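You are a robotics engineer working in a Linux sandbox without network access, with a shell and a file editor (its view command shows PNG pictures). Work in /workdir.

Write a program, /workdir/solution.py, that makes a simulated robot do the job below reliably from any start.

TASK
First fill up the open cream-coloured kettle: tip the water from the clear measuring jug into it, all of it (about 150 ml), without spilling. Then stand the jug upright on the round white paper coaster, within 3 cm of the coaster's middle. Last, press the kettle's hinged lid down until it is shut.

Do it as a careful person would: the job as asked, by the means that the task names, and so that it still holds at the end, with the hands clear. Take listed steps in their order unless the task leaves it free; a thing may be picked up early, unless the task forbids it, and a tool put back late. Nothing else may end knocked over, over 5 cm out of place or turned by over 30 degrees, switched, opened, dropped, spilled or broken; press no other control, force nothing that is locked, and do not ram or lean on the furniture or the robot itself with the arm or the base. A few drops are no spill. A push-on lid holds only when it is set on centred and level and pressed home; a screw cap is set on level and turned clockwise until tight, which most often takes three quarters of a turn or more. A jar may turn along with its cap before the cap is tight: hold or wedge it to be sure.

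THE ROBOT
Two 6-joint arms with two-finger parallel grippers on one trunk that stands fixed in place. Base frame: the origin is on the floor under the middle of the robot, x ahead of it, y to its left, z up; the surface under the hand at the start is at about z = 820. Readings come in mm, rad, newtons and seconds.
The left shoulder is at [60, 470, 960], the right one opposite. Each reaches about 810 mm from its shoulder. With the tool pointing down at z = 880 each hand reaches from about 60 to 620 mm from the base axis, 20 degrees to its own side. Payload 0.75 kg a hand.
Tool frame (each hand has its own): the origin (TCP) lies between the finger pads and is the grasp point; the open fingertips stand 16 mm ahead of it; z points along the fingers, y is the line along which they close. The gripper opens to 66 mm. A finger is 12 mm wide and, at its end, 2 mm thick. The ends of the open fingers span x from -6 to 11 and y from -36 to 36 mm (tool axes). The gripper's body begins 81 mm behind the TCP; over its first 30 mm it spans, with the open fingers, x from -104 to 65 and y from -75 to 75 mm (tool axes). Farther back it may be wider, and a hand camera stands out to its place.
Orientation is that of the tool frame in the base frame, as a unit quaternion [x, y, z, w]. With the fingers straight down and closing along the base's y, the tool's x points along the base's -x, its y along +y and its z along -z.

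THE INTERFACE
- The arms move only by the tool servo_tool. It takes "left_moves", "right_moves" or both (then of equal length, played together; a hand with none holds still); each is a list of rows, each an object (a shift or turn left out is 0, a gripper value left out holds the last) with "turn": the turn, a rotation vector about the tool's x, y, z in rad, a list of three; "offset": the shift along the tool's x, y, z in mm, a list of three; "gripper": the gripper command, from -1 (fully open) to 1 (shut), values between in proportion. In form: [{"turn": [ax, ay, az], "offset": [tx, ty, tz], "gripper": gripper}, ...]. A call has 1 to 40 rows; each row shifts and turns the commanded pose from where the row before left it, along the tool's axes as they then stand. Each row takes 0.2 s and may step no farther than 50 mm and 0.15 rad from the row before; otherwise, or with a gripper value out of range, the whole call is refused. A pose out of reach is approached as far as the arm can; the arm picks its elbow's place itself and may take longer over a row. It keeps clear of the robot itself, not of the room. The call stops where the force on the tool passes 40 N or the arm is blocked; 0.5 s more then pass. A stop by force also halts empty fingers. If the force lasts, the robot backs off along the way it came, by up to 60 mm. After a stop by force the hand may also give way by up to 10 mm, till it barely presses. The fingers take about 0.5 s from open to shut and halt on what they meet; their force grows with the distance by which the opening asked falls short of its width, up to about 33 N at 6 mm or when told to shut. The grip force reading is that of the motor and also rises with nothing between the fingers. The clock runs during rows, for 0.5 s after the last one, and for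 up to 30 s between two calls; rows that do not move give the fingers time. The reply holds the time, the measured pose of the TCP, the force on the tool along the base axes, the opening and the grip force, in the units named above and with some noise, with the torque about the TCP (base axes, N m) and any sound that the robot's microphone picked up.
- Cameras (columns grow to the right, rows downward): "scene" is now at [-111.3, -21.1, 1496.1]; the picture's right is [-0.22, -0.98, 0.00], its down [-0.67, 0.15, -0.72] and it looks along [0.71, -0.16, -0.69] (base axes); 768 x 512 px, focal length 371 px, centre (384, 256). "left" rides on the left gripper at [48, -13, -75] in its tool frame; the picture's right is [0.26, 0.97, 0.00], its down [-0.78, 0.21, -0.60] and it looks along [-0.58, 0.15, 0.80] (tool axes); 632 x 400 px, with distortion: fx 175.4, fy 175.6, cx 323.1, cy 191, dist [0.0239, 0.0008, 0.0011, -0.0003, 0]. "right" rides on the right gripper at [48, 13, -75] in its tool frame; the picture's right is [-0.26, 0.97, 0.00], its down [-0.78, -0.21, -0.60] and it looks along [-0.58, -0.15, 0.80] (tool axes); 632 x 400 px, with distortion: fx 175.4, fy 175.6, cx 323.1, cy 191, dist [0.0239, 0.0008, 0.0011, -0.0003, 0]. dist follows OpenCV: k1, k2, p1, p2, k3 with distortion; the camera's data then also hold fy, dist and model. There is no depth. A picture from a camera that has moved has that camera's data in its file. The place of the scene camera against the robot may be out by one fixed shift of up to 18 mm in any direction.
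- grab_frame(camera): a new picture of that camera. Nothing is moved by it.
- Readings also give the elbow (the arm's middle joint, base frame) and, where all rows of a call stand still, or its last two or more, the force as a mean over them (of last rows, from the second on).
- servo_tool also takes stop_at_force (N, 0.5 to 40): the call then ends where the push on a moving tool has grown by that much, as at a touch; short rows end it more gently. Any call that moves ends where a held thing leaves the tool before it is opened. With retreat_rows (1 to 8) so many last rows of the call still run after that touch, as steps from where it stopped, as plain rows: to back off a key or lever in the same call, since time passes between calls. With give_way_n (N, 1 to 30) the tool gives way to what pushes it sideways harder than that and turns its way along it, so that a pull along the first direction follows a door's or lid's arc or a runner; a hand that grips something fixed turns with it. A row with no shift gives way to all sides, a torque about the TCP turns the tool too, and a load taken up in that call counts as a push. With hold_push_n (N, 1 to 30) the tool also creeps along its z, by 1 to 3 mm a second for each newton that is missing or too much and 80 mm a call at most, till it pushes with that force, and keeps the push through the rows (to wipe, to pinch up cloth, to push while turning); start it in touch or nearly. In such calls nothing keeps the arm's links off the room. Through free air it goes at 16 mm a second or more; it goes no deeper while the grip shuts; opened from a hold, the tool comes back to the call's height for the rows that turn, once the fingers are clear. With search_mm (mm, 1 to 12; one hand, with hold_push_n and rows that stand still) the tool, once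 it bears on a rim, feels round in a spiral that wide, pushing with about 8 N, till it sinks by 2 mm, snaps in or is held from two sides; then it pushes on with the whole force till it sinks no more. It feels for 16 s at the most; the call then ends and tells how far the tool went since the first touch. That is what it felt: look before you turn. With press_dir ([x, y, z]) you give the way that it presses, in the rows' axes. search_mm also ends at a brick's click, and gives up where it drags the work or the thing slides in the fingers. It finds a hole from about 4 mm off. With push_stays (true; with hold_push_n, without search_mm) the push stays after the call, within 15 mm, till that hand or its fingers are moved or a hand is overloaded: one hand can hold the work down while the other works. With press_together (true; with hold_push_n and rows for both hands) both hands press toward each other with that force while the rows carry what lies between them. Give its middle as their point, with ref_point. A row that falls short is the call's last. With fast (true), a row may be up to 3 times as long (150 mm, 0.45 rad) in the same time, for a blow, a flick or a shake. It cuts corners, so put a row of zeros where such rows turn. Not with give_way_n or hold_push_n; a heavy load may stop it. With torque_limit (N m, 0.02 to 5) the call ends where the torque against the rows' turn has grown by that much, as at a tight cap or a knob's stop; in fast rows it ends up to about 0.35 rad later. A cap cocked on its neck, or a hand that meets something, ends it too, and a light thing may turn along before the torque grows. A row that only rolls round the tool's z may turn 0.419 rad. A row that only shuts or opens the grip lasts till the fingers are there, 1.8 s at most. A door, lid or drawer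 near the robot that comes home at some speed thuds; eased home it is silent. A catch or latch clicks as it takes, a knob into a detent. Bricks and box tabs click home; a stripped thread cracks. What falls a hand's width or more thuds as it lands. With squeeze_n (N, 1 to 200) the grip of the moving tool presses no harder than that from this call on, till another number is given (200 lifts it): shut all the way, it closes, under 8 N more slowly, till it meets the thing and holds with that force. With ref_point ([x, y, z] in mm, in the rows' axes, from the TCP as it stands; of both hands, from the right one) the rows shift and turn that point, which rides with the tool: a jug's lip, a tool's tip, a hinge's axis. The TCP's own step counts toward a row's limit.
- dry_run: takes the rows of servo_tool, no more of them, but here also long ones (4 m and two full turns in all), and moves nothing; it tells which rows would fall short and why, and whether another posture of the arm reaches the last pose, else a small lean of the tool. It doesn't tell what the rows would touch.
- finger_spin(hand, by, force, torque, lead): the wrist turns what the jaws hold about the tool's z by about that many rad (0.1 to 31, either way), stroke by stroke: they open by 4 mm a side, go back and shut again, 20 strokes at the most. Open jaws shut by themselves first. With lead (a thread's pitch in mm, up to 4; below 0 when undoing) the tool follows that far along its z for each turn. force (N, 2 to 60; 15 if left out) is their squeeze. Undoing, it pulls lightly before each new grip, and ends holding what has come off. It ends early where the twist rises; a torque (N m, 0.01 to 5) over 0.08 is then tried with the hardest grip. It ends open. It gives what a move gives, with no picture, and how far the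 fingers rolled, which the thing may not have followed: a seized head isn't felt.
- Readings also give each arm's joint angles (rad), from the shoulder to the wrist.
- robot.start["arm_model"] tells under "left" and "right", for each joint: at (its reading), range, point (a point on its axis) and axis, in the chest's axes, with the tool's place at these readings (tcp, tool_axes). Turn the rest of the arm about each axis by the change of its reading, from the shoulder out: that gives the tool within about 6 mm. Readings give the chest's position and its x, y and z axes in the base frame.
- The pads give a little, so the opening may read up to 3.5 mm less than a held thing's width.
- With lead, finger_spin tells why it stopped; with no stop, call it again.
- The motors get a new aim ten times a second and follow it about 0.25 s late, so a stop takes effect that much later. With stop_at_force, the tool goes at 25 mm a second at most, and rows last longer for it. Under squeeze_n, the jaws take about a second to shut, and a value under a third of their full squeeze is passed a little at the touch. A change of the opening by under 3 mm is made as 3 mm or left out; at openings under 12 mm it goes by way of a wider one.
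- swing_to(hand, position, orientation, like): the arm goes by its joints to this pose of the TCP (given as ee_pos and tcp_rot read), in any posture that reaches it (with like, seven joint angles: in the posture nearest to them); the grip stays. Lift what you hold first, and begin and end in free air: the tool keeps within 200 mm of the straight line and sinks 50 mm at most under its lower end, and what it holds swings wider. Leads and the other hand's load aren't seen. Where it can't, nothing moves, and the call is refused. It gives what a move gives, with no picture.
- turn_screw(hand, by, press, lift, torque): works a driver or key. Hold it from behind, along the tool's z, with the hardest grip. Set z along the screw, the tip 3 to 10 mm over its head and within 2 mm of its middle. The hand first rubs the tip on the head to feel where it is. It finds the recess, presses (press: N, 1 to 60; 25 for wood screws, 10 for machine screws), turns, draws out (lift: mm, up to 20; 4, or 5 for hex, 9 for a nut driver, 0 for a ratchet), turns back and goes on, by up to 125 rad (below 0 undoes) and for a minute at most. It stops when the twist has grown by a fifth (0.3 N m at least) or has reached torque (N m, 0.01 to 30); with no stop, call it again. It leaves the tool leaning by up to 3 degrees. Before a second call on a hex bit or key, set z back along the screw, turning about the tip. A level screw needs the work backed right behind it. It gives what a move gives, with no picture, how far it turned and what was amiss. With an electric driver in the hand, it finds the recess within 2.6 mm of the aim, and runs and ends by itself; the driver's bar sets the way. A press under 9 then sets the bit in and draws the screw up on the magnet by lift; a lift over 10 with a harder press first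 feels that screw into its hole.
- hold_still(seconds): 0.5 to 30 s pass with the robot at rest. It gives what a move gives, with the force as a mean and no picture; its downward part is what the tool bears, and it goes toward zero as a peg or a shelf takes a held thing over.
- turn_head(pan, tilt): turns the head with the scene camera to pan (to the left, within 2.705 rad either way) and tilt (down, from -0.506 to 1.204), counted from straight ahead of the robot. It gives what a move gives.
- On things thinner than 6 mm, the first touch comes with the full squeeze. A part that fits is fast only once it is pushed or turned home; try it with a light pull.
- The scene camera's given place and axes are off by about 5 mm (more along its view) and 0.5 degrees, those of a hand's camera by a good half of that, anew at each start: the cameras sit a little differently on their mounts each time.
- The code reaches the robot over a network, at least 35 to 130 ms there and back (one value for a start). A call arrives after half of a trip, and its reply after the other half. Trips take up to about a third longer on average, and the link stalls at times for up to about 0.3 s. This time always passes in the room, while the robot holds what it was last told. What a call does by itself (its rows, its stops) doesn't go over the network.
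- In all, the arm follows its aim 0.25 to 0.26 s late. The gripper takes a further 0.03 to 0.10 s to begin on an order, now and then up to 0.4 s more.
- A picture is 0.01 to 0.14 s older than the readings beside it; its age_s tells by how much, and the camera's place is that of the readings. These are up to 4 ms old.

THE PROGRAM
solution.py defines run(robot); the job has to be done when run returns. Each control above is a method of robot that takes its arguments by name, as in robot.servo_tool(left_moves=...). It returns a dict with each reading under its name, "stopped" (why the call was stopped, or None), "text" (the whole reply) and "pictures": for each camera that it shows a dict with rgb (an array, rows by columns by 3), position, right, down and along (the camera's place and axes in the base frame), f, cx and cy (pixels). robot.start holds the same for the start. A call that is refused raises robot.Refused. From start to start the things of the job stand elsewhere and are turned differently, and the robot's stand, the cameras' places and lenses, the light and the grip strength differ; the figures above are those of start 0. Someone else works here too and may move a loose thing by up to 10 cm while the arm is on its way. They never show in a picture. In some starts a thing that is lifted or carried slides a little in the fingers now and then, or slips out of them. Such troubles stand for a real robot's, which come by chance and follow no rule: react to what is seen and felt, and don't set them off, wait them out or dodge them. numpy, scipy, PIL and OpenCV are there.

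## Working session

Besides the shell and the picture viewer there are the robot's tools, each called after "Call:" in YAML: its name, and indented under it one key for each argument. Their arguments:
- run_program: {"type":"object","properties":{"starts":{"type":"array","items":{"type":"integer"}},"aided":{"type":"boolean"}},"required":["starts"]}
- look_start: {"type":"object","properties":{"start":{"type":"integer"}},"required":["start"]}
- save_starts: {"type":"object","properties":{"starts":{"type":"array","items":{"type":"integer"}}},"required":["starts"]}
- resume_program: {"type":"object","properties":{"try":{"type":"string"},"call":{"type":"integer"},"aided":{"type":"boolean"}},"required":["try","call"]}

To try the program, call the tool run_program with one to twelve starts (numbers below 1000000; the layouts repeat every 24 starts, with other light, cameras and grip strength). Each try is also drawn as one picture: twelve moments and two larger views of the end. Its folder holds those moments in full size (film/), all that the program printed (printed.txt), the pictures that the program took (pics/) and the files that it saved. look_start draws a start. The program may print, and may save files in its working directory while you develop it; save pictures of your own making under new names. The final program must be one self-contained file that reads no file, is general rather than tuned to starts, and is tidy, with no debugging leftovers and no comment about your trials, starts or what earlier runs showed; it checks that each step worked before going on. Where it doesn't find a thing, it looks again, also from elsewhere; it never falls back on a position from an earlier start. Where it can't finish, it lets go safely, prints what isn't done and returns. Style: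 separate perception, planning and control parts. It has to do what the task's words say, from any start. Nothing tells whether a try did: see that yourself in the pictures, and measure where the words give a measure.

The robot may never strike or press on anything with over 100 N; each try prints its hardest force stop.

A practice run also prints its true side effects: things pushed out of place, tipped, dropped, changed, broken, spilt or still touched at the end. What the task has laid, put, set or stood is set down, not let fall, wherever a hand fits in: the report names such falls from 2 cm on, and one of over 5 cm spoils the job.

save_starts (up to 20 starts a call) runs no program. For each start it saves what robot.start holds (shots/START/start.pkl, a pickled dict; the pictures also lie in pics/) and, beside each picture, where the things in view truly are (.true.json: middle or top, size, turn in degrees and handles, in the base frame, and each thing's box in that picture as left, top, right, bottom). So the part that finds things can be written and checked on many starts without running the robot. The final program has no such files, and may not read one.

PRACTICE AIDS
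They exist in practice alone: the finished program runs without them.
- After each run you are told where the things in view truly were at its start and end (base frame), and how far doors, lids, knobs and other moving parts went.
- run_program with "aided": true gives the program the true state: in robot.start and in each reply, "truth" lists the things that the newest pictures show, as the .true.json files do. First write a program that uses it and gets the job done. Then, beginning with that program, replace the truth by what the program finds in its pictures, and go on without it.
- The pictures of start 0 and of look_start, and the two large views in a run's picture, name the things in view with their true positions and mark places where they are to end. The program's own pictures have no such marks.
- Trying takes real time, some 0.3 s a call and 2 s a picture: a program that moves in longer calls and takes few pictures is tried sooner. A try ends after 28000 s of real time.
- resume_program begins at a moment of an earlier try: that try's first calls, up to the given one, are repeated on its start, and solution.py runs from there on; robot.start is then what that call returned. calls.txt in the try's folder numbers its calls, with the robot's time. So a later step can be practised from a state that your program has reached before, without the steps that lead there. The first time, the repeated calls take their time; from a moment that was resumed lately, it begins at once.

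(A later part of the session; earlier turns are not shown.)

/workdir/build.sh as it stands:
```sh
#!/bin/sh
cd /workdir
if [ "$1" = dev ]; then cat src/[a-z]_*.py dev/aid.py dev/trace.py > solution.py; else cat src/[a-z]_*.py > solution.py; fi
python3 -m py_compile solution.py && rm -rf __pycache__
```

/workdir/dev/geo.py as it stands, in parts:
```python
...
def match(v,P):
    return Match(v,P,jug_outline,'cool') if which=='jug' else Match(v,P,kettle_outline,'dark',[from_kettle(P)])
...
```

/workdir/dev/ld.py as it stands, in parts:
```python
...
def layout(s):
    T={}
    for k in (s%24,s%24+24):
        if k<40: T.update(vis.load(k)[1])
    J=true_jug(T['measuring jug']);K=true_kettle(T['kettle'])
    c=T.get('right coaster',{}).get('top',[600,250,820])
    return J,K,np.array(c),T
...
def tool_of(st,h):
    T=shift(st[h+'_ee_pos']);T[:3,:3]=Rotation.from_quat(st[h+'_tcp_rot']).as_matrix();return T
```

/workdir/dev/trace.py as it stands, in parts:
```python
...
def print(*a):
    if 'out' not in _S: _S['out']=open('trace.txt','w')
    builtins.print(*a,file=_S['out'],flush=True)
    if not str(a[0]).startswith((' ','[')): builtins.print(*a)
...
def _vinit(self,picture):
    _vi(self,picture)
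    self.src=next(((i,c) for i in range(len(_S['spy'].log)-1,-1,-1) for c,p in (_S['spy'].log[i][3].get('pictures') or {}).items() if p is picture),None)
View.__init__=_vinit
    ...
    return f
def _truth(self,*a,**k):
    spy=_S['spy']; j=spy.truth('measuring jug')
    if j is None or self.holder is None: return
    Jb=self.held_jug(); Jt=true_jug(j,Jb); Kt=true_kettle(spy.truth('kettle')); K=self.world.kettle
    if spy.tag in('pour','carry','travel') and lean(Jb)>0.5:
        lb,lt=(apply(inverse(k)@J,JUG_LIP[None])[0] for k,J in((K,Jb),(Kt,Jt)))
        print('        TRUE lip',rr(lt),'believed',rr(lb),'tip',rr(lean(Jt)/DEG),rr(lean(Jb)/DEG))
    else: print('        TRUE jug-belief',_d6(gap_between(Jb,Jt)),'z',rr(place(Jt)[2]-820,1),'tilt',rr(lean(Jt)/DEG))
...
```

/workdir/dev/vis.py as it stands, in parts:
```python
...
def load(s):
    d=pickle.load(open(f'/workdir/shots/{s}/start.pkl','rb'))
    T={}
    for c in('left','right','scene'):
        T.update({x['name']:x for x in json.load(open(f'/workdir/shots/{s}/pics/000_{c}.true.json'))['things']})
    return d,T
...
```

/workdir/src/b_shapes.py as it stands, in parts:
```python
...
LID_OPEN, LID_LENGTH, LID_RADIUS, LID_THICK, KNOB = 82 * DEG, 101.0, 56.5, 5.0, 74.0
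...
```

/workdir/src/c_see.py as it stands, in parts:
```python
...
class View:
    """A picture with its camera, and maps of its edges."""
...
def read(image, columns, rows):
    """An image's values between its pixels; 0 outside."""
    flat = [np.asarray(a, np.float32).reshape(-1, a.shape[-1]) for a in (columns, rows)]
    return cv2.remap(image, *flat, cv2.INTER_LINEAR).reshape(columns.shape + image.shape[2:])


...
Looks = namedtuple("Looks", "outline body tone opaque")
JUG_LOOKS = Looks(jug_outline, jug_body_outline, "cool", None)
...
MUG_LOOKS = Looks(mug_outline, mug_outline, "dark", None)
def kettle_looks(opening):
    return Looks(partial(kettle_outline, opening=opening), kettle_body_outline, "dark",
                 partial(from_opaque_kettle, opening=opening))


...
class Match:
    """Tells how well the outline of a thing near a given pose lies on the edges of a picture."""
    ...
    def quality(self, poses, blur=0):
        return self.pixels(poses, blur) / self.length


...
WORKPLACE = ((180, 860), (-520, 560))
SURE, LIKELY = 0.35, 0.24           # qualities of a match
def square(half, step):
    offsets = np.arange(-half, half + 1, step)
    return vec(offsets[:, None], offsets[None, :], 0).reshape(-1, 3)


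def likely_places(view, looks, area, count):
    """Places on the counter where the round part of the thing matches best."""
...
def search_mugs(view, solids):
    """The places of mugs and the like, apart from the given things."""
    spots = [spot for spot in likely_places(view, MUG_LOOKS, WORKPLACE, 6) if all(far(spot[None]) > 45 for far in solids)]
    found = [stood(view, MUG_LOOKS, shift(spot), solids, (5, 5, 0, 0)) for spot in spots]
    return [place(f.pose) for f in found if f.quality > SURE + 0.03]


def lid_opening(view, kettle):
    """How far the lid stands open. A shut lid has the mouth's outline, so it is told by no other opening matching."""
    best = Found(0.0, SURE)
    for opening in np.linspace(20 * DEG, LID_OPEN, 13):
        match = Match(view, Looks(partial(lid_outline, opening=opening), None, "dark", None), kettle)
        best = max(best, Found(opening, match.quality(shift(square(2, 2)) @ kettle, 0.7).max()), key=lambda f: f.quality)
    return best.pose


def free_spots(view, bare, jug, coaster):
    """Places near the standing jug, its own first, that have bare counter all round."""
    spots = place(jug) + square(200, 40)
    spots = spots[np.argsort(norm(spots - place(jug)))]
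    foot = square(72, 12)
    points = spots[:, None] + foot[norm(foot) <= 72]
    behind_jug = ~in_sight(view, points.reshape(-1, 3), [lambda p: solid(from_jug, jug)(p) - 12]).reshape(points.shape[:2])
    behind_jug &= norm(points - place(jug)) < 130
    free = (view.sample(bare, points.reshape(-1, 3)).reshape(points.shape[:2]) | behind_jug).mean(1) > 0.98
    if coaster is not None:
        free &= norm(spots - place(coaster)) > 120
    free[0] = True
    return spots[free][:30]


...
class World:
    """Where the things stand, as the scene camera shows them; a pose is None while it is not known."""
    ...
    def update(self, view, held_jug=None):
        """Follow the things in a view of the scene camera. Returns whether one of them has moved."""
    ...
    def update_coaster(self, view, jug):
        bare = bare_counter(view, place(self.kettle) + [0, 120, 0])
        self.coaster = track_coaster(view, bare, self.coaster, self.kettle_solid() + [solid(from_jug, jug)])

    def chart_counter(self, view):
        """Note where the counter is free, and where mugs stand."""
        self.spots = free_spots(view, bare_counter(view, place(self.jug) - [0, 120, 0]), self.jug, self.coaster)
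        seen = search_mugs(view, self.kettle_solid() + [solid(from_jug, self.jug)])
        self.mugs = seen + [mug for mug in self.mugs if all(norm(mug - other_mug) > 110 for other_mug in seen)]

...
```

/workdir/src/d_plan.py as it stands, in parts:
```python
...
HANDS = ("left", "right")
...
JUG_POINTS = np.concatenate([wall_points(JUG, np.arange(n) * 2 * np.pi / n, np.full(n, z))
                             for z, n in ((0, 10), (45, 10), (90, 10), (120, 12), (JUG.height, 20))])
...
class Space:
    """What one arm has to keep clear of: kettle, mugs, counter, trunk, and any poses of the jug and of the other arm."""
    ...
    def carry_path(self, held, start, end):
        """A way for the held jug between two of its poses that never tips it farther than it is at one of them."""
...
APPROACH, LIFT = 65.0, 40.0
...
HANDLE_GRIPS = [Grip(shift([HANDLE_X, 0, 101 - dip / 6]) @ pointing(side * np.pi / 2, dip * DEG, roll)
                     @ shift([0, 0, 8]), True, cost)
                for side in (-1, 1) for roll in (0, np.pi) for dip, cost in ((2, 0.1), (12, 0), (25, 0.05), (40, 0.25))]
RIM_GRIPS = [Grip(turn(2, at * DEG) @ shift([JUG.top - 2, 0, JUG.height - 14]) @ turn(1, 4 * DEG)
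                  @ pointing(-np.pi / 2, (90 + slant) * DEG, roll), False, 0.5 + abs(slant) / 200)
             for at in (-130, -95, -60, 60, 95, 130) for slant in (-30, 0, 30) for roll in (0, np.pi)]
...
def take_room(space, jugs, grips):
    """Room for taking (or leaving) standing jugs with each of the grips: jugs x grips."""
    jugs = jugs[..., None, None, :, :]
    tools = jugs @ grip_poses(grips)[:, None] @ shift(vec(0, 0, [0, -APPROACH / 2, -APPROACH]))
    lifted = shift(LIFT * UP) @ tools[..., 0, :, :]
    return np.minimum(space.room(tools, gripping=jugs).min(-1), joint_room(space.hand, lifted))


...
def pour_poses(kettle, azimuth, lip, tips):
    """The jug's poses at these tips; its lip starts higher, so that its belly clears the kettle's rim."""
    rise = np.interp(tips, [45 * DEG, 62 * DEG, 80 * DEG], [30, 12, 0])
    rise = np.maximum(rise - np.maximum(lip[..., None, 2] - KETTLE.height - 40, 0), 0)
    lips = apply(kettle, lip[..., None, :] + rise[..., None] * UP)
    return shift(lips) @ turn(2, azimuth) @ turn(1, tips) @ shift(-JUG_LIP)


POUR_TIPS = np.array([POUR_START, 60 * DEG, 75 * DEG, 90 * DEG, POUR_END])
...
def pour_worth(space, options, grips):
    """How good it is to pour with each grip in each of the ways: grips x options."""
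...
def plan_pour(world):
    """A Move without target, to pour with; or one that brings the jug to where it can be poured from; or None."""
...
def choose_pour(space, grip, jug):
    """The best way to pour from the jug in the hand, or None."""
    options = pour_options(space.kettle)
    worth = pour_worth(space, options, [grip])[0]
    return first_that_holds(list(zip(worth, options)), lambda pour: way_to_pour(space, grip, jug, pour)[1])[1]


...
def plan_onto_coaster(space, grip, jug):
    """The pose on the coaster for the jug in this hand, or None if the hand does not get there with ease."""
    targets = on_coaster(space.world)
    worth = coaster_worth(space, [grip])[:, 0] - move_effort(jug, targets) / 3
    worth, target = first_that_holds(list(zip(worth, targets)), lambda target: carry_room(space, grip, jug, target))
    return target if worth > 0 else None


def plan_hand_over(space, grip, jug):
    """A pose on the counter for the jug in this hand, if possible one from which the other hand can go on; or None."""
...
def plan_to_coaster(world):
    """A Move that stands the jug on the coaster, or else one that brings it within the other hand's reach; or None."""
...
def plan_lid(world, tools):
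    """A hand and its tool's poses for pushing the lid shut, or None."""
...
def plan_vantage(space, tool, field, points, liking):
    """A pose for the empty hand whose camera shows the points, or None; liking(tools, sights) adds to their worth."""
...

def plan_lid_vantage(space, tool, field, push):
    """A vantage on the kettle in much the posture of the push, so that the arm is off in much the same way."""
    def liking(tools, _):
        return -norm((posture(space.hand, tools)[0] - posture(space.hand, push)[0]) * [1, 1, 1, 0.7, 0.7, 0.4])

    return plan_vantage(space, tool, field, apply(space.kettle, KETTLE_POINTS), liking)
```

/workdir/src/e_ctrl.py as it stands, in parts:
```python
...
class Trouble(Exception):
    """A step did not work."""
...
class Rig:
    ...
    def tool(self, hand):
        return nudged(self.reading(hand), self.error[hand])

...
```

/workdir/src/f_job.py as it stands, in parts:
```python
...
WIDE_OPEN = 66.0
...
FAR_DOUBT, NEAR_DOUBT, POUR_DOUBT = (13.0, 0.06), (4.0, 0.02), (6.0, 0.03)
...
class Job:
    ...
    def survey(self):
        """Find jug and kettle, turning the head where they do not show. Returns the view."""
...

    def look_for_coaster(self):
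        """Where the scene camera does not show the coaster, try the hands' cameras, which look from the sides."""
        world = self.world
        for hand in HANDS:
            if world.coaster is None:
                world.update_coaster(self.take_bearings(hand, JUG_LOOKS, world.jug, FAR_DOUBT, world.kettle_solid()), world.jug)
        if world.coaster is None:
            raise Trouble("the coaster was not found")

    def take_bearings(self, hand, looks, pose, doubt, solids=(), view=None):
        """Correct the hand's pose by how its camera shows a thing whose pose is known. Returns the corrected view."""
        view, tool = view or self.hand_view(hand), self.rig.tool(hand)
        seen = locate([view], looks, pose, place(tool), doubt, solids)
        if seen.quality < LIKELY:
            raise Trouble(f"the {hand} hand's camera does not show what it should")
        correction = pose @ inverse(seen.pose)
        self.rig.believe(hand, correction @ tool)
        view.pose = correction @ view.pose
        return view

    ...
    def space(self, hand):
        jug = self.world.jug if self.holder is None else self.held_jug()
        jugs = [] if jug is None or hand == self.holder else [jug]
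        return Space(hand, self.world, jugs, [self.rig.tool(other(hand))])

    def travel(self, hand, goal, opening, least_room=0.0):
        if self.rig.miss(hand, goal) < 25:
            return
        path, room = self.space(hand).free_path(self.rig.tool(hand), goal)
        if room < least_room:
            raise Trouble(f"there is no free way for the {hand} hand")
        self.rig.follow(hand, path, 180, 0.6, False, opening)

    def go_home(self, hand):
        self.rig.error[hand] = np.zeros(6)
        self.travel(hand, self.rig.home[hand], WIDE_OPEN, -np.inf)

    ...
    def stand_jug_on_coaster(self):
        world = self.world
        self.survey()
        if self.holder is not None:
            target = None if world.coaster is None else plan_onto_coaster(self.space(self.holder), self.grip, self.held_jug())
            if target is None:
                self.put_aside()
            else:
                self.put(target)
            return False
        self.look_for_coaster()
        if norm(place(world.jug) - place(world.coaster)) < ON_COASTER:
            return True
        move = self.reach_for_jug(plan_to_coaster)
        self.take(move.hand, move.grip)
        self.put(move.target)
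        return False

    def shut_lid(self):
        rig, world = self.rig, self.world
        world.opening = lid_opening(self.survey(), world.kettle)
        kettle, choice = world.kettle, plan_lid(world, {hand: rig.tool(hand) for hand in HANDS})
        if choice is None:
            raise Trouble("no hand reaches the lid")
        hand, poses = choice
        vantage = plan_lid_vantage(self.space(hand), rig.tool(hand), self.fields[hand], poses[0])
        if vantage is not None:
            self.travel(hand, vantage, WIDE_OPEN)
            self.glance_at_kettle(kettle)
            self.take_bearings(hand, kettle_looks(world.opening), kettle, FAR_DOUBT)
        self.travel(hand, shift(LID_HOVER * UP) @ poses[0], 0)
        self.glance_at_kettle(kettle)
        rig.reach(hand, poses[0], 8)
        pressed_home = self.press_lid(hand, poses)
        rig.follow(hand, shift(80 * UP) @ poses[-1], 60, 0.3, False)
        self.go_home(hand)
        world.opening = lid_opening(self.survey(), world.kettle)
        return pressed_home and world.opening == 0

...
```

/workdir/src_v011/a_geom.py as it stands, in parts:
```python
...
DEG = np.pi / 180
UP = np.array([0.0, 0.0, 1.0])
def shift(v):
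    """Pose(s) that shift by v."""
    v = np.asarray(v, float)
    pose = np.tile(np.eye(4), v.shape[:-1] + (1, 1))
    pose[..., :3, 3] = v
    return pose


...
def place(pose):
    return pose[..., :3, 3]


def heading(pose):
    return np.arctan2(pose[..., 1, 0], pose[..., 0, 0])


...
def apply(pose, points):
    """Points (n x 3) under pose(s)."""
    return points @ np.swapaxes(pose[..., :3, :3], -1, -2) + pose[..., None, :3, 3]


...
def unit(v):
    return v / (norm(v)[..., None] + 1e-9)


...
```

```bash
cd /workdir && python3 - <<'E'
p='src/c_see.py';s=open(p).read()
s=s.replace("likely_places(view, MUG_LOOKS, WORKPLACE, 6) if all(far(spot[None]) > 45 for far in solids)]","likely_places(view, MUG_LOOKS, WORKPLACE, 8) if all(far(spot[None]) > 75 for far in solids)]")
old=s[s.index("def lid_opening"):s.index("def free_spots")]
new='''def lid_raised(view, kettle):
    """How well a raised lid matches, at whatever opening it does best."""
    matches = [Match(view, Looks(partial(lid_outline, opening=opening), None, "dark", None), kettle)
               for opening in np.linspace(30 * DEG, LID_OPEN, 11)]
    return max(match.quality(shift(square(2, 2)) @ kettle, 0.7).max() for match in matches)


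'''
s=s.replace(old,new)
open(p,'w').write(s)

p='src/d_plan.py';s=open(p).read()
s=s.replace('''def plan_lid_vantage(''','''def plan_vantage_behind(space, tool, field, thing, scene_eye):
    """A vantage, from as high up as may be, on a thing and on the counter that it hides from the scene camera."""
    away = unit((place(thing) - scene_eye) * [1, 1, 0])
    points = np.concatenate([apply(thing, JUG_POINTS[::6]), place(thing) + 150 * away + square(50, 50)])
    return plan_vantage(space, tool, field, points, lambda _, sights: -sights[..., 2] + (sights @ away < 0.3))


def plan_lid_vantage(''')
open(p,'w').write(s)

p='src/f_job.py';s=open(p).read()
old=s[s.index("    def look_for_coaster"):s.index("    def take_bearings")]
new='''    def look_for_coaster(self, scene_eye):
        """Where the scene camera does not show the coaster, look behind the jug and the kettle with the hands' cameras."""
        world = self.world
        for hand, looks, thing in (("left", JUG_LOOKS, world.jug), ("right", kettle_looks(world.opening), world.kettle)):
            if world.coaster is None:
                vantage = plan_vantage_behind(self.space(hand), self.rig.tool(hand), self.fields[hand], thing, scene_eye)
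                if vantage is not None:
                    self.travel(hand, vantage, WIDE_OPEN)
                    world.update_coaster(self.take_bearings(hand, looks, thing, FAR_DOUBT), world.jug)
                    self.go_home(hand)
        if world.coaster is None:
            raise Trouble("the coaster was not found")

'''
s=s.replace(old,new)
s=s.replace('''        world = self.world
        self.survey()
        if self.holder is not None:''','''        world, view = self.world, self.survey()
        if self.holder is not None:''')
s=s.replace("        self.look_for_coaster()\n","        self.look_for_coaster(place(view.pose))\n")
s=s.replace('''        world.opening = lid_opening(self.survey(), world.kettle)
        kettle, choice''','''        world.opening = LID_OPEN
        raised_before = lid_raised(self.survey(), world.kettle)
        kettle, choice''')
s=s.replace('''        world.opening = lid_opening(self.survey(), world.kettle)
        return pressed_home and world.opening == 0''','''        return pressed_home and lid_raised(self.survey(), world.kettle) < max(0.75 * raised_before, SURE)''')
open(p,'w').write(s)

p='dev/trace.py';s=open(p).read()
s=s.replace("def _truth(","""_lr=lid_raised
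def lid_raised(v,k):
    q=_lr(v,k); print('      lid_raised %.2f'%q); return q
def _truth(""",1)
open(p,'w').write(s)
E
cat > dev/feas.py <<'E'
from ld import *
def gi(g): return [i for i,x in enumerate(HANDLE_GRIPS+RIM_GRIPS) if x is g][0]
def ds(J): return (place(J)[:2].round().tolist(),round(heading(J)/DEG))
for s in map(int,sys.argv[1:] or range(24)):
  st=vis.load(s)[0];t=time.time();out=[];v=View(st["pictures"]["scene"]);w=World();w.update(v);w.chart_counter(v);out.append('%d spots %d mugs'%(len(w.spots),len(w.mugs)))
  if w.coaster is None: out.append('no coaster');w.coaster=shift(layout(s)[2])
  try:
    p=plan_pour(w)
    if p.target is not None:
        out.append(f'STAGE {p.hand} g{gi(p.grip)} {ds(w.jug)}->{ds(p.target)}');w.jug=p.target;p=plan_pour(w)
    h,g,_=p;S=Space(h,w);J=w.jug;JL=shift(LIFT*UP)@J;po=choose_pour(S,g,JL);ww=pour_worth(S,[po],[g])[0,0]
    P0=pour_poses(w.kettle,po.azimuth,po.lip,POUR_TIPS)[0]
    path,room=S.carry_path(g.pose,JL,P0)
    out.append(f'pour {h} g{gi(g)} take {take_room(S,J,[g])[0]:.1f} w{ww:.2f} m{po.margin:.0f} route {room:.1f}')
    tg=plan_onto_coaster(S,g,P0)
    if tg is None:
        tg=plan_hand_over(S,g,P0);out.append(f'down {ds(tg)}');w.jug=tg
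        m=plan_to_coaster(w);out.append(f'{m.hand} g{gi(m.grip)} {ds(m.target)} take {take_room(Space(m.hand,w),np.array([tg,m.target]),[m.grip])[:,0].round(1)}');w.jug=m.target
    else: out.append(f'coaster {ds(tg)} {take_room(S,tg,[g])[0]:.1f}');w.jug=tg
    c=plan_lid(w,{h:tool_of(st,h) for h in HANDS});out.append('lid '+c[0])
  except Exception as e: out.append(repr(e))
  print(s,' | '.join(out),round(time.time()-t,1),flush=True)
E
cd dev; export OMP_NUM_THREADS=1 OPENBLAS_NUM_THREADS=1; (python3 feas.py $(seq 0 19) > o0.txt 2>&1 &  python3 feas.py $(seq 20 39) > o1.txt 2>&1; wait); cat o0.txt o1.txt
```

```text
0 26 spots 3 mugs | pour right g1 take 1.1 w0.87 m21 route 1.5 | down ([369.0, 166.0], 90) | left g1 ([661.0, 220.0], 90) take [1.2 1.2] | lid right 3.7
1 30 spots 3 mugs | pour right g1 take 1.1 w1.00 m29 route 1.4 | down ([474.0, 32.0], 75) | left g1 ([721.0, 200.0], 40) take [1.2 1.2] | lid right 4.1
2 21 spots 4 mugs | pour left g1 take 1.2 w1.00 m29 route 1.4 | coaster ([489.0, 222.0], 0) 1.2 | lid right 3.5
3 18 spots 4 mugs | pour left g1 take 1.2 w0.80 m19 route 1.6 | coaster ([587.0, 271.0], 20) 1.2 | lid right 3.2
4 16 spots 4 mugs | pour right g1 take 1.2 w1.00 m29 route 1.3 | down ([359.0, 119.0], 90) | left g1 ([662.0, 168.0], 80) take [1.2 1.2] | lid right 3.8
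5 14 spots 4 mugs | STAGE left g1 ([402.0, 90.0], 91)->([362.0, 90.0], 0) | pour right g10 take 0.7 w0.96 m24 route 1.5 | down ([402.0, 90.0], -45) | left g9 ([624.0, 171.0], -50) take [1.1 1.2] | lid right 5.9
6 22 spots 3 mugs | pour left g2 take 0.5 w0.96 m24 route 1.6 | coaster ([602.0, 330.0], 10) 0.7 | lid right 3.5
7 21 spots 3 mugs | pour right g1 take 1.2 w0.80 m19 route 1.5 | down ([331.0, 39.0], 60) | left g1 ([577.0, 192.0], 70) take [1.2 1.2] | lid right 3.4
8 22 spots 4 mugs | STAGE left g1 ([347.0, 133.0], 91)->([347.0, 133.0], 0) | pour right g10 take 0.7 w0.68 m17 route 1.5 | down ([347.0, 133.0], -45) | left g9 ([565.0, 165.0], -50) take [1.1 1.2] | lid right 5.7
9 30 spots 4 mugs | no coaster | pour left g1 take 1.2 w0.96 m24 route 1.4 | coaster ([566.0, 258.0], 10) 1.1 | lid right 3.7
10 26 spots 3 mugs | no coaster | pour right g1 take 1.2 w0.80 m19 route 1.3 | down ([425.0, 109.0], 90) | left g1 ([600.0, 250.0], 90) take [1.2 1.2] | lid right 3.5
11 23 spots 5 mugs | pour left g0 take 0.9 w0.59 m30 route 0.6 | coaster ([558.0, 151.0], 20) 1.2 | lid right 3.9
12 29 spots 3 mugs | STAGE left g1 ([468.0, 137.0], 91)->([468.0, 137.0], 0) | pour right g9 take 1.2 w1.00 m29 route 1.6 | down ([428.0, 97.0], -45) | left g10 ([747.0, 207.0], -80) take [0.7 0.5] | lid right 5.0
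13 15 spots 3 mugs | no coaster | STAGE left g1 ([471.0, 223.0], 91)->([431.0, 183.0], 105) | pour right g1 take 0.6 w1.00 m29 route 1.6 | down ([431.0, 183.0], 105) | left g1 ([611.0, 250.0], 90) take [0.6 1.2] | lid right 4.6
14 30 spots 4 mugs | STAGE left g37 ([508.0, 91.0], 91)->([388.0, 91.0], 165) | pour left g8 take 1.2 w0.99 m31 route 0.9 | coaster ([654.0, 217.0], -80) 1.2 | lid right 4.8
15 30 spots 2 mugs | pour left g1 take 1.2 w0.80 m19 route 1.3 | coaster ([613.0, 348.0], 20) 1.2 | lid right 3.4
16 22 spots 5 mugs | pour right g1 take 1.2 w1.00 m29 route 1.5 | down ([300.0, 153.0], 90) | left g1 ([621.0, 266.0], 40) take [1.2 1.2] | lid right 4.1
17 16 spots 5 mugs | pour left g1 take 1.2 w0.87 m21 route 1.4 | coaster ([496.0, 172.0], 0) 1.2 | lid right 3.5
18 18 spots 3 mugs | no coaster | STAGE left g36 ([437.0, 152.0], 91)->([437.0, 152.0], 75) | pour left g1 take 1.0 w0.87 m21 route 1.7 | coaster ([570.0, 162.0], 0) 1.2 | lid right 4.5
19 30 spots 3 mugs | no coaster | STAGE left g1 ([498.0, 215.0], 93)->([338.0, 175.0], 90) | pour right g1 take 0.9 w0.99 m26 route 1.4 | down ([338.0, 175.0], 105) | left g1 ([600.0, 250.0], 90) take [1.2 1.2] | lid right 4.7
20 30 spots 4 mugs | pour left g1 take 1.2 w0.99 m31 route 1.4 | coaster ([598.0, 340.0], 50) 0.9 | lid right 3.5
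21 30 spots 5 mugs | pour right g1 take 1.1 w1.00 m31 route 1.3 | down ([497.0, 115.0], 90) | left g1 ([633.0, 284.0], 90) take [1.2 1.2] | lid right 4.0
22 24 spots 5 mugs | pour right g1 take 0.9 w1.00 m31 route 1.4 | down ([281.0, 135.0], 105) | left g1 ([490.0, 196.0], 90) take [1.2 1.2] | lid right 3.9
23 25 spots 4 mugs | no coaster | pour right g1 take 0.8 w1.00 m29 route 1.7 | down ([407.0, 146.0], 90) | left g1 ([600.0, 250.0], 90) take [1.  1.2] | lid right 4.2
24 24 spots 4 mugs | pour right g1 take 1.2 w0.87 m21 route 1.7 | down ([364.0, 159.0], 90) | left g1 ([648.0, 210.0], 90) take [1.2 1.2] | lid right 3.6
25 30 spots 3 mugs | pour right g1 take 1.0 w1.00 m29 route 1.3 | down ([472.0, 28.0], 75) | left g1 ([719.0, 196.0], 40) take [1.2 1.2] | lid right 4.1
26 22 spots 4 mugs | pour left g1 take 1.2 w1.00 m29 route 1.4 | coaster ([480.0, 238.0], 0) 1.2 | lid right 3.5
27 19 spots 4 mugs | pour left g1 take 1.2 w0.80 m19 route 1.5 | coaster ([579.0, 276.0], 20) 1.2 | lid right 3.5
28 18 spots 3 mugs | pour right g1 take 1.2 w1.00 m29 route 1.4 | down ([365.0, 135.0], 90) | left g1 ([665.0, 186.0], 80) take [1.2 1.2] | lid right 3.7
29 13 spots 4 mugs | pour left g1 take 0.7 w0.56 m17 route 0.8 | coaster ([594.0, 162.0], 10) 1.2 | lid right 3.7
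30 25 spots 3 mugs | pour left g2 take 0.3 w0.93 m24 route 1.3 | coaster ([601.0, 322.0], 10) 0.7 | lid right 3.2
31 20 spots 4 mugs | pour right g1 take 1.2 w0.80 m19 route 1.5 | down ([321.0, 44.0], 75) | left g1 ([564.0, 192.0], 70) take [1.2 1.2] | lid right 3.6
32 17 spots 3 mugs | STAGE left g1 ([349.0, 136.0], 91)->([349.0, 136.0], 0) | pour right g11 take 0.7 w0.91 m24 route 1.6 | down ([349.0, 136.0], -30) | left g1 ([566.0, 167.0], 0) take [1.2 1.2] | lid right 5.1
33 30 spots 4 mugs | no coaster | pour left g1 take 1.2 w0.96 m24 route 1.4 | coaster ([566.0, 258.0], 20) 1.2 | lid right 3.6
34 29 spots 3 mugs | no coaster | pour right g1 take 1.2 w0.80 m19 route 1.3 | down ([417.0, 115.0], 90) | left g1 ([600.0, 250.0], 90) take [1.2 1.2] | lid right 3.4
35 21 spots 4 mugs | pour left g1 take 1.2 w0.52 m29 route 0.7 | coaster ([573.0, 151.0], 10) 1.2 | lid right 3.6
36 29 spots 2 mugs | STAGE left g1 ([452.0, 148.0], 91)->([452.0, 148.0], 0) | pour right g9 take 1.2 w1.00 m29 route 1.6 | down ([452.0, 148.0], 0) | left g1 ([732.0, 220.0], 20) take [1.2 1.2] | lid right 4.6
37 17 spots 3 mugs | no coaster | STAGE left g1 ([463.0, 218.0], 92)->([423.0, 178.0], 105) | pour right g1 take 0.7 w1.00 m29 route 1.6 | down ([423.0, 178.0], 105) | left g1 ([611.0, 250.0], 90) take [0.7 1.2] | lid right 4.8
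38 30 spots 4 mugs | STAGE left g37 ([516.0, 110.0], 90)->([436.0, 150.0], 165) | pour left g9 take 1.2 w1.00 m31 route 1.5 | coaster ([663.0, 238.0], -80) 1.2 | lid right 4.9
39 30 spots 3 mugs | pour left g1 take 1.2 w0.80 m19 route 1.4 | coaster ([605.0, 341.0], 20) 1.2 | lid right 3.6
```

```bash
cd /workdir && ./build.sh dev
```

```text
(no output)
```

Call:
run_program:
  starts: [2,3,4,6,7,10,11,13]
  aided: true

```text
start 2: the program ran to its end; ended at 129 s after 75 calls; force stops 0; side effects: none; picture: runs/012_start2/film.png
truly, at the start (base frame, mm): measuring jug middle [270.0, 165.0, 892.0], turned -90.0 degrees; kettle middle [377.0, -82.0, 918.0], turned 19.0 degrees; right coaster top [479.0, 226.0, 820.0], turned 112.0 degrees; kettle lid middle [397.0, -74.0, 1076.0], turned to 81.8 degrees (shut 0.0, open 82.0); cleaning cloth middle [347.0, 398.0, 823.0], its own corners [[237.0, 513.0, 823.0], [231.0, 295.0, 823.0], [451.0, 288.0, 823.0], [457.0, 506.0, 823.0]], 100% lying open; mug middle [530.0, 490.0, 867.0], turned -20.0 degrees; mirror cloth middle [347.0, 658.0, 823.0], its own corners [[237.0, 773.0, 823.0], [230.0, 556.0, 823.0], [450.0, 548.0, 823.0], [457.0, 765.0, 823.0]], 100% lying open; spent reed middle [650.0, -452.0, 917.0], turned -90.0 degrees
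truly, at the end (base frame, mm): measuring jug middle [475.0, 223.0, 893.0], turned -167.0 degrees; kettle middle [377.0, -82.0, 918.0], turned 19.0 degrees; kettle lid middle [350.0, -90.0, 1019.0], turned to -0.0 degrees (shut 0.0, open 82.0); cleaning cloth middle [347.0, 398.0, 823.0], its own corners [[237.0, 513.0, 823.0], [231.0, 295.0, 823.0], [451.0, 288.0, 823.0], [457.0, 506.0, 823.0]], 100% lying open; mug middle [530.0, 490.0, 867.0], turned -20.0 degrees; mirror cloth middle [347.0, 658.0, 823.0], its own corners [[237.0, 773.0, 823.0], [230.0, 556.0, 823.0], [450.0, 548.0, 823.0], [457.0, 765.0, 823.0]], 100% lying open; spent reed middle [650.0, -452.0, 917.0], turned -90.0 degrees
truly, parts that move: kettle lid turns from 0 (shut) to 82 (open) degrees: 81.8 at the start, -0 to 81.8 on the way, -0 at the end; kettle switch turns from 0 (shut) to 14 (open) degrees: 0 at the start, 0 to 0 on the way, 0 at the end; hair dryer switch slides from 0 (shut) to 16 (open) mm: -0 at the start, -0 to -0 on the way, -0 at the end; make-up mirror turns from 0 (shut) to 35 (open) degrees: -0 at the start, -0 to -0 on the way, -0 at the end; small spray bottle trigger turns from 0 (shut) to 20 (open) degrees: -0 at the start, -0 to -0 on the way, -0 at the end
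Done: fill the kettle
Done: stand the jug on the coaster
Done: shut the lid
Done: see that the jug is still on the coaster

start 3: the program ran to its end; ended at 125 s after 73 calls; force stops 0; side effects: none; picture: runs/012_start3/film.png
truly, at the start (base frame, mm): measuring jug middle [337.0, 170.0, 892.0], turned -90.0 degrees; kettle middle [377.0, -73.0, 918.0], turned -72.0 degrees; right coaster top [585.0, 259.0, 820.0], turned 146.0 degrees; kettle lid middle [384.0, -93.0, 1076.0], turned to 81.8 degrees (shut 0.0, open 82.0); cleaning cloth middle [347.0, 398.0, 823.0], its own corners [[237.0, 513.0, 823.0], [231.0, 295.0, 823.0], [451.0, 288.0, 823.0], [457.0, 506.0, 823.0]], 100% lying open; mug middle [530.0, 490.0, 867.0], turned -20.0 degrees; mirror cloth middle [347.0, 658.0, 823.0], its own corners [[237.0, 773.0, 823.0], [230.0, 556.0, 823.0], [450.0, 548.0, 823.0], [457.0, 765.0, 823.0]], 100% lying open; spent reed middle [650.0, -452.0, 917.0], turned -90.0 degrees
truly, at the end (base frame, mm): measuring jug middle [577.0, 256.0, 893.0], turned -174.0 degrees; kettle middle [377.0, -73.0, 918.0], turned -72.0 degrees; right coaster top [587.0, 258.0, 820.0], turned 146.0 degrees; kettle lid middle [369.0, -46.0, 1019.0], turned to -0.0 degrees (shut 0.0, open 82.0); cleaning cloth middle [347.0, 398.0, 823.0], its own corners [[237.0, 513.0, 823.0], [231.0, 295.0, 823.0], [451.0, 288.0, 823.0], [457.0, 506.0, 823.0]], 100% lying open; mug middle [530.0, 490.0, 867.0], turned -20.0 degrees; mirror cloth middle [347.0, 658.0, 823.0], its own corners [[237.0, 773.0, 823.0], [230.0, 556.0, 823.0], [450.0, 548.0, 823.0], [457.0, 765.0, 823.0]], 100% lying open; spent reed middle [650.0, -452.0, 917.0], turned -90.0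 degrees
truly, parts that move: kettle lid turns from 0 (shut) to 82 (open) degrees: 81.8 at the start, -0 to 81.8 on the way, -0 at the end; kettle switch turns from 0 (shut) to 14 (open) degrees: 0 at the start, 0 to 0 on the way, 0 at the end; top linen drawer slides from 0 (shut) to 360 (open) mm: 0 at the start, 0 to 0 on the way, 0 at the end; small spray bottle trigger turns from 0 (shut) to 20 (open) degrees: -0 at the start, -0 to -0 on the way, -0 at the end; make-up mirror arm turns from 0 (shut) to 60 (open) degrees: 60 at the start, 60 to 60 on the way, 60 at the end; make-up mirror turns from 0 (shut) to 35 (open) degrees: -0 at the start, -0 to -0 on the way, -0 at the end; hair dryer switch slides from 0 (shut) to 16 (open) mm: -0 at the start, -0 to -0 on the way, -0 at the end
Done: fill the kettle
Done: stand the jug on the coaster
Done: shut the lid
Done: see that the jug is still on the coaster

start 4: the program ran to its end; ended at 171 s after 103 calls; force stops 0; side effects: none; picture: runs/012_start4/film.png
truly, at the start (base frame, mm): measuring jug middle [361.0, 112.0, 892.0], turned -90.0 degrees; kettle middle [407.0, -145.0, 918.0], turned 44.0 degrees; right coaster top [662.0, 180.0, 820.0], turned -148.0 degrees; kettle lid middle [422.0, -130.0, 1076.0], turned to 81.8 degrees (shut 0.0, open 82.0); cleaning cloth middle [447.0, 348.0, 823.0], its own corners [[337.0, 463.0, 823.0], [331.0, 245.0, 823.0], [551.0, 238.0, 823.0], [557.0, 456.0, 823.0]], 100% lying open; mirror cloth middle [447.0, 608.0, 823.0], its own corners [[337.0, 723.0, 823.0], [330.0, 506.0, 823.0], [550.0, 498.0, 823.0], [557.0, 715.0, 823.0]], 100% lying open; mug middle [630.0, 440.0, 867.0], turned -20.0 degrees
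truly, at the end (base frame, mm): measuring jug middle [666.0, 160.0, 893.0], turned -98.0 degrees; kettle middle [407.0, -145.0, 918.0], turned 44.0 degrees; right coaster top [662.0, 180.0, 820.0], turned -148.0 degrees; kettle lid middle [386.0, -164.0, 1019.0], turned to -0.0 degrees (shut 0.0, open 82.0); cleaning cloth middle [447.0, 348.0, 823.0], its own corners [[337.0, 463.0, 823.0], [331.0, 245.0, 823.0], [551.0, 238.0, 823.0], [557.0, 456.0, 823.0]], 100% lying open; mirror cloth middle [447.0, 608.0, 823.0], its own corners [[337.0, 723.0, 823.0], [330.0, 506.0, 823.0], [550.0, 498.0, 823.0], [557.0, 715.0, 823.0]], 100% lying open; mug middle [630.0, 440.0, 867.0], turned -20.0 degrees
truly, parts that move: kettle lid turns from 0 (shut) to 82 (open) degrees: 81.8 at the start, -0 to 81.8 on the way, -0 at the end; kettle switch turns from 0 (shut) to 14 (open) degrees: 0 at the start, 0 to 0 on the way, 0 at the end; make-up mirror arm turns from 0 (shut) to 60 (open) degrees: 60 at the start, 60 to 60 on the way, 60 at the end; make-up mirror turns from 0 (shut) to 35 (open) degrees: -0 at the start, -0 to -0 on the way, -0 at the end; top linen drawer slides from 0 (shut) to 360 (open) mm: 0 at the start, 0 to 0 on the way, 0 at the end; small spray bottle trigger turns from 0 (shut) to 20 (open) degrees: -0 at the start, -0 to -0 on the way, -0 at the end
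Done: fill the kettle
Done: stand the jug on the coaster
Done: shut the lid
Done: see that the jug is still on the coaster

start 6: the program ran to its end; ended at 210 s after 119 calls; force stops 0; side effects: none; picture: runs/012_start6/film.png
truly, at the start (base frame, mm): measuring jug middle [423.0, 180.0, 892.0], turned -90.0 degrees; kettle middle [373.0, -79.0, 918.0], turned -47.0 degrees; kettle lid middle [388.0, -94.0, 1076.0], turned to 81.8 degrees (shut 0.0, open 82.0); cleaning cloth middle [397.0, 398.0, 823.0], its own corners [[287.0, 513.0, 823.0], [281.0, 295.0, 823.0], [501.0, 288.0, 823.0], [507.0, 506.0, 823.0]], 100% lying open; mirror cloth middle [397.0, 658.0, 823.0], its own corners [[287.0, 773.0, 823.0], [280.0, 556.0, 823.0], [500.0, 548.0, 823.0], [507.0, 765.0, 823.0]], 100% lying open; mug middle [580.0, 490.0, 867.0], turned -20.0 degrees; kettle switch middle [319.0, -163.0, 842.0], turned to 0.0 degrees (shut 0.0, open 14.0)
truly, at the end (base frame, mm): measuring jug middle [614.0, 320.0, 893.0], turned -145.0 degrees; kettle middle [373.0, -79.0, 918.0], turned -47.0 degrees; right coaster top [597.0, 318.0, 820.0], turned 1.0 degrees; kettle lid middle [388.0, -94.0, 1076.0], turned to 81.8 degrees (shut 0.0, open 82.0); cleaning cloth middle [397.0, 398.0, 823.0], its own corners [[287.0, 513.0, 823.0], [281.0, 295.0, 823.0], [501.0, 288.0, 823.0], [507.0, 506.0, 823.0]], 100% lying open; mirror cloth middle [397.0, 658.0, 823.0], its own corners [[287.0, 773.0, 823.0], [280.0, 556.0, 823.0], [500.0, 548.0, 823.0], [507.0, 765.0, 823.0]], 100% lying open; mug middle [580.0, 490.0, 867.0], turned -20.0 degrees; kettle switch middle [319.0, -163.0, 842.0], turned to 0.0 degrees (shut 0.0, open 14.0)
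truly, parts that move: kettle lid turns from 0 (shut) to 82 (open) degrees: 81.8 at the start, 81.8 to 81.8 on the way, 81.8 at the end; kettle switch turns from 0 (shut) to 14 (open) degrees: 0 at the start, 0 to 0 on the way, 0 at the end; top linen drawer slides from 0 (shut) to 360 (open) mm: 0 at the start, 0 to 0 on the way, 0 at the end; small spray bottle trigger turns from 0 (shut) to 20 (open) degrees: -0 at the start, -0 to -0 on the way, -0 at the end; make-up mirror turns from 0 (shut) to 35 (open) degrees: -0 at the start, -0 to -0 on the way, -0 at the end
Done: fill the kettle
Trouble: the left hand's camera does not show what it should
Trouble: the fingers have missed their hold on the jug
Trouble: the left hand's camera does not show what it should
Trouble: the left hand's camera does not show what it should
Trouble: the left hand's camera does not show what it should
Trouble: the left hand's camera does not show what it should
Trouble: the left hand's camera does not show what it should
Not done: stand the jug on the coaster; shut the lid; see that the jug is still on the coaster

start 7: the program ran to its end; ended at 162 s after 100 calls; force stops 0; side effects: none; picture: runs/012_start7/film.png
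truly, at the start (base frame, mm): measuring jug middle [325.0, 31.0, 892.0], turned -90.0 degrees; kettle middle [516.0, -170.0, 918.0], turned 3.0 degrees; right coaster top [571.0, 193.0, 820.0], turned 81.0 degrees; kettle lid middle [538.0, -169.0, 1076.0], turned to 81.8 degrees (shut 0.0, open 82.0); make-up mirror arm middle [482.0, 582.0, 1380.0], turned to 60.0 degrees (shut 0.0, open 60.0); mirror cloth middle [397.0, 558.0, 823.0], its own corners [[287.0, 673.0, 823.0], [280.0, 456.0, 823.0], [500.0, 448.0, 823.0], [507.0, 665.0, 823.0]], 100% lying open; cleaning cloth middle [397.0, 298.0, 823.0], its own corners [[287.0, 413.0, 823.0], [281.0, 195.0, 823.0], [501.0, 188.0, 823.0], [507.0, 406.0, 823.0]], 100% lying open; make-up mirror middle [533.0, 552.0, 1480.0], turned to -0.0 degrees (shut 0.0, open 35.0); mug middle [580.0, 390.0, 867.0], turned -20.0 degrees
truly, at the end (base frame, mm): measuring jug middle [573.0, 188.0, 893.0], turned -110.0 degrees; kettle middle [516.0, -170.0, 918.0], turned 3.0 degrees; kettle lid middle [488.0, -171.0, 1019.0], turned to -0.0 degrees (shut 0.0, open 82.0); make-up mirror arm middle [482.0, 582.0, 1380.0], turned to 60.0 degrees (shut 0.0, open 60.0); mirror cloth middle [397.0, 558.0, 823.0], its own corners [[287.0, 673.0, 823.0], [280.0, 456.0, 823.0], [500.0, 448.0, 823.0], [507.0, 665.0, 823.0]], 100% lying open; cleaning cloth middle [397.0, 298.0, 823.0], its own corners [[287.0, 413.0, 823.0], [281.0, 195.0, 823.0], [501.0, 188.0, 823.0], [507.0, 406.0, 823.0]], 100% lying open; make-up mirror middle [533.0, 552.0, 1480.0], turned to -0.0 degrees (shut 0.0, open 35.0); mug middle [580.0, 390.0, 867.0], turned -20.0 degrees
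truly, parts that move: kettle lid turns from 0 (shut) to 82 (open) degrees: 81.8 at the start, -0 to 81.8 on the way, -0 at the end; make-up mirror arm turns from 0 (shut) to 60 (open) degrees: 60 at the start, 60 to 60 on the way, 60 at the end; make-up mirror turns from 0 (shut) to 35 (open) degrees: -0 at the start, -0 to -0 on the way, -0 at the end; small spray bottle trigger turns from 0 (shut) to 20 (open) degrees: -0 at the start, -0 to -0 on the way, -0 at the end; hair dryer switch slides from 0 (shut) to 16 (open) mm: -0 at the start, -0 to -0 on the way, -0 at the end; top linen drawer slides from 0 (shut) to 360 (open) mm: 0 at the start, 0 to 0 on the way, 0 at the end; kettle switch turns from 0 (shut) to 14 (open) degrees: 0 at the start, 0 to 0 on the way, 0 at the end
Done: fill the kettle
Done: stand the jug on the coaster
Done: shut the lid
Done: see that the jug is still on the coaster

start 10: the program ran to its end; ended at 159 s after 97 calls; force stops 0; side effects: none; picture: runs/012_start10/film.png
truly, at the start (base frame, mm): measuring jug middle [407.0, 104.0, 892.0], turned -90.0 degrees; kettle middle [493.0, -148.0, 918.0], turned 0.0 degrees; kettle lid middle [515.0, -147.0, 1076.0], turned to 81.8 degrees (shut 0.0, open 82.0); make-up mirror arm middle [532.0, 632.0, 1380.0], turned to 60.0 degrees (shut 0.0, open 60.0); cleaning cloth middle [447.0, 348.0, 823.0], its own corners [[337.0, 463.0, 823.0], [331.0, 245.0, 823.0], [551.0, 238.0, 823.0], [557.0, 456.0, 823.0]], 100% lying open; mirror cloth middle [447.0, 608.0, 823.0], its own corners [[337.0, 723.0, 823.0], [330.0, 506.0, 823.0], [550.0, 498.0, 823.0], [557.0, 715.0, 823.0]], 100% lying open; mug middle [630.0, 440.0, 867.0], turned -20.0 degrees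; kettle switch middle [518.0, -244.0, 842.0], turned to 0.0 degrees (shut 0.0, open 14.0); make-up mirror middle [583.0, 602.0, 1480.0], turned to -0.0 degrees (shut 0.0, open 35.0)
truly, at the end (base frame, mm): measuring jug middle [562.0, 173.0, 893.0], turned -103.0 degrees; kettle middle [493.0, -148.0, 918.0], turned 0.0 degrees; kettle lid middle [465.0, -147.0, 1019.0], turned to -0.0 degrees (shut 0.0, open 82.0); make-up mirror arm middle [532.0, 632.0, 1380.0], turned to 60.0 degrees (shut 0.0, open 60.0); cleaning cloth middle [447.0, 348.0, 823.0], its own corners [[337.0, 463.0, 823.0], [331.0, 245.0, 823.0], [551.0, 238.0, 823.0], [557.0, 456.0, 823.0]], 100% lying open; mirror cloth middle [447.0, 608.0, 823.0], its own corners [[337.0, 723.0, 823.0], [330.0, 506.0, 823.0], [550.0, 498.0, 823.0], [557.0, 715.0, 823.0]], 100% lying open; mug middle [630.0, 440.0, 867.0], turned -20.0 degrees; make-up mirror middle [583.0, 602.0, 1480.0], turned to -0.0 degrees (shut 0.0, open 35.0); kettle switch middle [518.0, -244.0, 842.0], turned to 0.0 degrees (shut 0.0, open 14.0)
truly, parts that move: kettle lid turns from 0 (shut) to 82 (open) degrees: 81.8 at the start, -0 to 81.8 on the way, -0 at the end; make-up mirror arm turns from 0 (shut) to 60 (open) degrees: 60 at the start, 60 to 60 on the way, 60 at the end; kettle switch turns from 0 (shut) to 14 (open) degrees: 0 at the start, 0 to 0 on the way, 0 at the end; make-up mirror turns from 0 (shut) to 35 (open) degrees: -0 at the start, -0 to -0 on the way, -0 at the end; top linen drawer slides from 0 (shut) to 360 (open) mm: 0 at the start, 0 to 0 on the way, 0 at the end; small spray bottle trigger turns from 0 (shut) to 20 (open) degrees: -0 at the start, -0 to -0 on the way, -0 at the end; hair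 dryer switch slides from 0 (shut) to 16 (open) mm: -0 at the start, -0 to -0 on the way, -0 at the end
Done: fill the kettle
Done: stand the jug on the coaster
Done: shut the lid
Done: see that the jug is still on the coaster

start 11: the program ran to its end; ended at 133 s after 74 calls; force stops 0; side effects: none; picture: runs/012_start11/film.png
truly, at the start (base frame, mm): measuring jug middle [285.0, 65.0, 892.0], turned -90.0 degrees; kettle middle [306.0, -190.0, 918.0], turned -5.0 degrees; right coaster top [555.0, 167.0, 820.0], turned 98.0 degrees; kettle lid middle [328.0, -191.0, 1076.0], turned to 81.8 degrees (shut 0.0, open 82.0); mirror cloth middle [347.0, 558.0, 823.0], its own corners [[237.0, 673.0, 823.0], [230.0, 456.0, 823.0], [450.0, 448.0, 823.0], [457.0, 665.0, 823.0]], 100% lying open; kettle switch middle [322.0, -288.0, 842.0], turned to 0.0 degrees (shut 0.0, open 14.0); mug middle [530.0, 390.0, 867.0], turned -20.0 degrees; cleaning cloth middle [347.0, 298.0, 823.0], its own corners [[237.0, 413.0, 823.0], [231.0, 195.0, 823.0], [451.0, 188.0, 823.0], [457.0, 406.0, 823.0]], 100% lying open; spent reed middle [650.0, -552.0, 917.0], turned -90.0 degrees; hair dryer middle [636.0, -355.0, 857.0], turned -90.0 degrees
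truly, at the end (base frame, mm): measuring jug middle [551.0, 160.0, 893.0], turned -159.0 degrees; kettle middle [306.0, -190.0, 918.0], turned -5.0 degrees; right coaster top [555.0, 167.0, 820.0], turned 98.0 degrees; kettle lid middle [278.0, -187.0, 1019.0], turned to -0.0 degrees (shut 0.0, open 82.0); mirror cloth middle [347.0, 558.0, 823.0], its own corners [[237.0, 673.0, 823.0], [230.0, 456.0, 823.0], [450.0, 448.0, 823.0], [457.0, 665.0, 823.0]], 100% lying open; kettle switch middle [322.0, -288.0, 842.0], turned to 0.0 degrees (shut 0.0, open 14.0); mug middle [530.0, 390.0, 867.0], turned -20.0 degrees; cleaning cloth middle [347.0, 298.0, 823.0], its own corners [[237.0, 413.0, 823.0], [231.0, 195.0, 823.0], [451.0, 188.0, 823.0], [457.0, 406.0, 823.0]], 100% lying open; spent reed middle [650.0, -552.0, 917.0], turned -90.0 degrees; hair dryer middle [636.0, -355.0, 857.0], turned -90.0 degrees
truly, parts that move: kettle lid turns from 0 (shut) to 82 (open) degrees: 81.8 at the start, -0 to 81.8 on the way, -0 at the end; kettle switch turns from 0 (shut) to 14 (open) degrees: 0 at the start, 0 to 0 on the way, 0 at the end; top linen drawer slides from 0 (shut) to 360 (open) mm: 0 at the start, 0 to 0 on the way, 0 at the end; small spray bottle trigger turns from 0 (shut) to 20 (open) degrees: -0 at the start, -0 to -0 on the way, -0 at the end; make-up mirror turns from 0 (shut) to 35 (open) degrees: -0 at the start, -0 to -0 on the way, -0 at the end; make-up mirror arm turns from 0 (shut) to 60 (open) degrees: 60 at the start, 60 to 60 on the way, 60 at the end; hair dryer switch slides from 0 (shut) to 16 (open) mm: -0 at the start, -0 to -0 on the way, -0 at the end
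Done: fill the kettle
Done: stand the jug on the coaster
Done: shut the lid
Done: see that the jug is still on the coaster

start 13: the program ran to its end; ended at 210 s after 124 calls; force stops 0; side effects: none; picture: runs/012_start13/film.png
truly, at the start (base frame, mm): measuring jug middle [447.0, 196.0, 892.0], turned -90.0 degrees; kettle middle [473.0, -65.0, 918.0], turned 98.0 degrees; right coaster top [611.0, 250.0, 820.0], turned -111.0 degrees; kettle lid middle [469.0, -43.0, 1076.0], turned to 81.8 degrees (shut 0.0, open 82.0); cleaning cloth middle [497.0, 448.0, 823.0], its own corners [[387.0, 563.0, 823.0], [381.0, 345.0, 823.0], [601.0, 338.0, 823.0], [607.0, 556.0, 823.0]], 100% lying open
truly, at the end (base frame, mm): measuring jug middle [622.0, 241.0, 893.0], turned -100.0 degrees; kettle middle [473.0, -65.0, 918.0], turned 98.0 degrees; right coaster top [611.0, 250.0, 820.0], turned -111.0 degrees; kettle lid middle [476.0, -93.0, 1019.0], turned to -0.0 degrees (shut 0.0, open 82.0); cleaning cloth middle [497.0, 448.0, 823.0], its own corners [[387.0, 563.0, 823.0], [381.0, 345.0, 823.0], [601.0, 338.0, 823.0], [607.0, 556.0, 823.0]], 100% lying open
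truly, parts that move: kettle lid turns from 0 (shut) to 82 (open) degrees: 81.8 at the start, -0 to 81.8 on the way, -0 at the end; kettle switch turns from 0 (shut) to 14 (open) degrees: 0 at the start, 0 to 0 on the way, 0 at the end; top linen drawer slides from 0 (shut) to 360 (open) mm: 0 at the start, 0 to 0 on the way, 0 at the end; make-up mirror arm turns from 0 (shut) to 60 (open) degrees: 60 at the start, 60 to 60 on the way, 60 at the end; small spray bottle trigger turns from 0 (shut) to 20 (open) degrees: -0 at the start, -0 to -0 on the way, -0 at the end; hair dryer switch slides from 0 (shut) to 16 (open) mm: -0 at the start, -0 to -0 on the way, -0 at the end
Done: fill the kettle
Done: stand the jug on the coaster
Done: shut the lid
Done: see that the jug is still on the coaster
```

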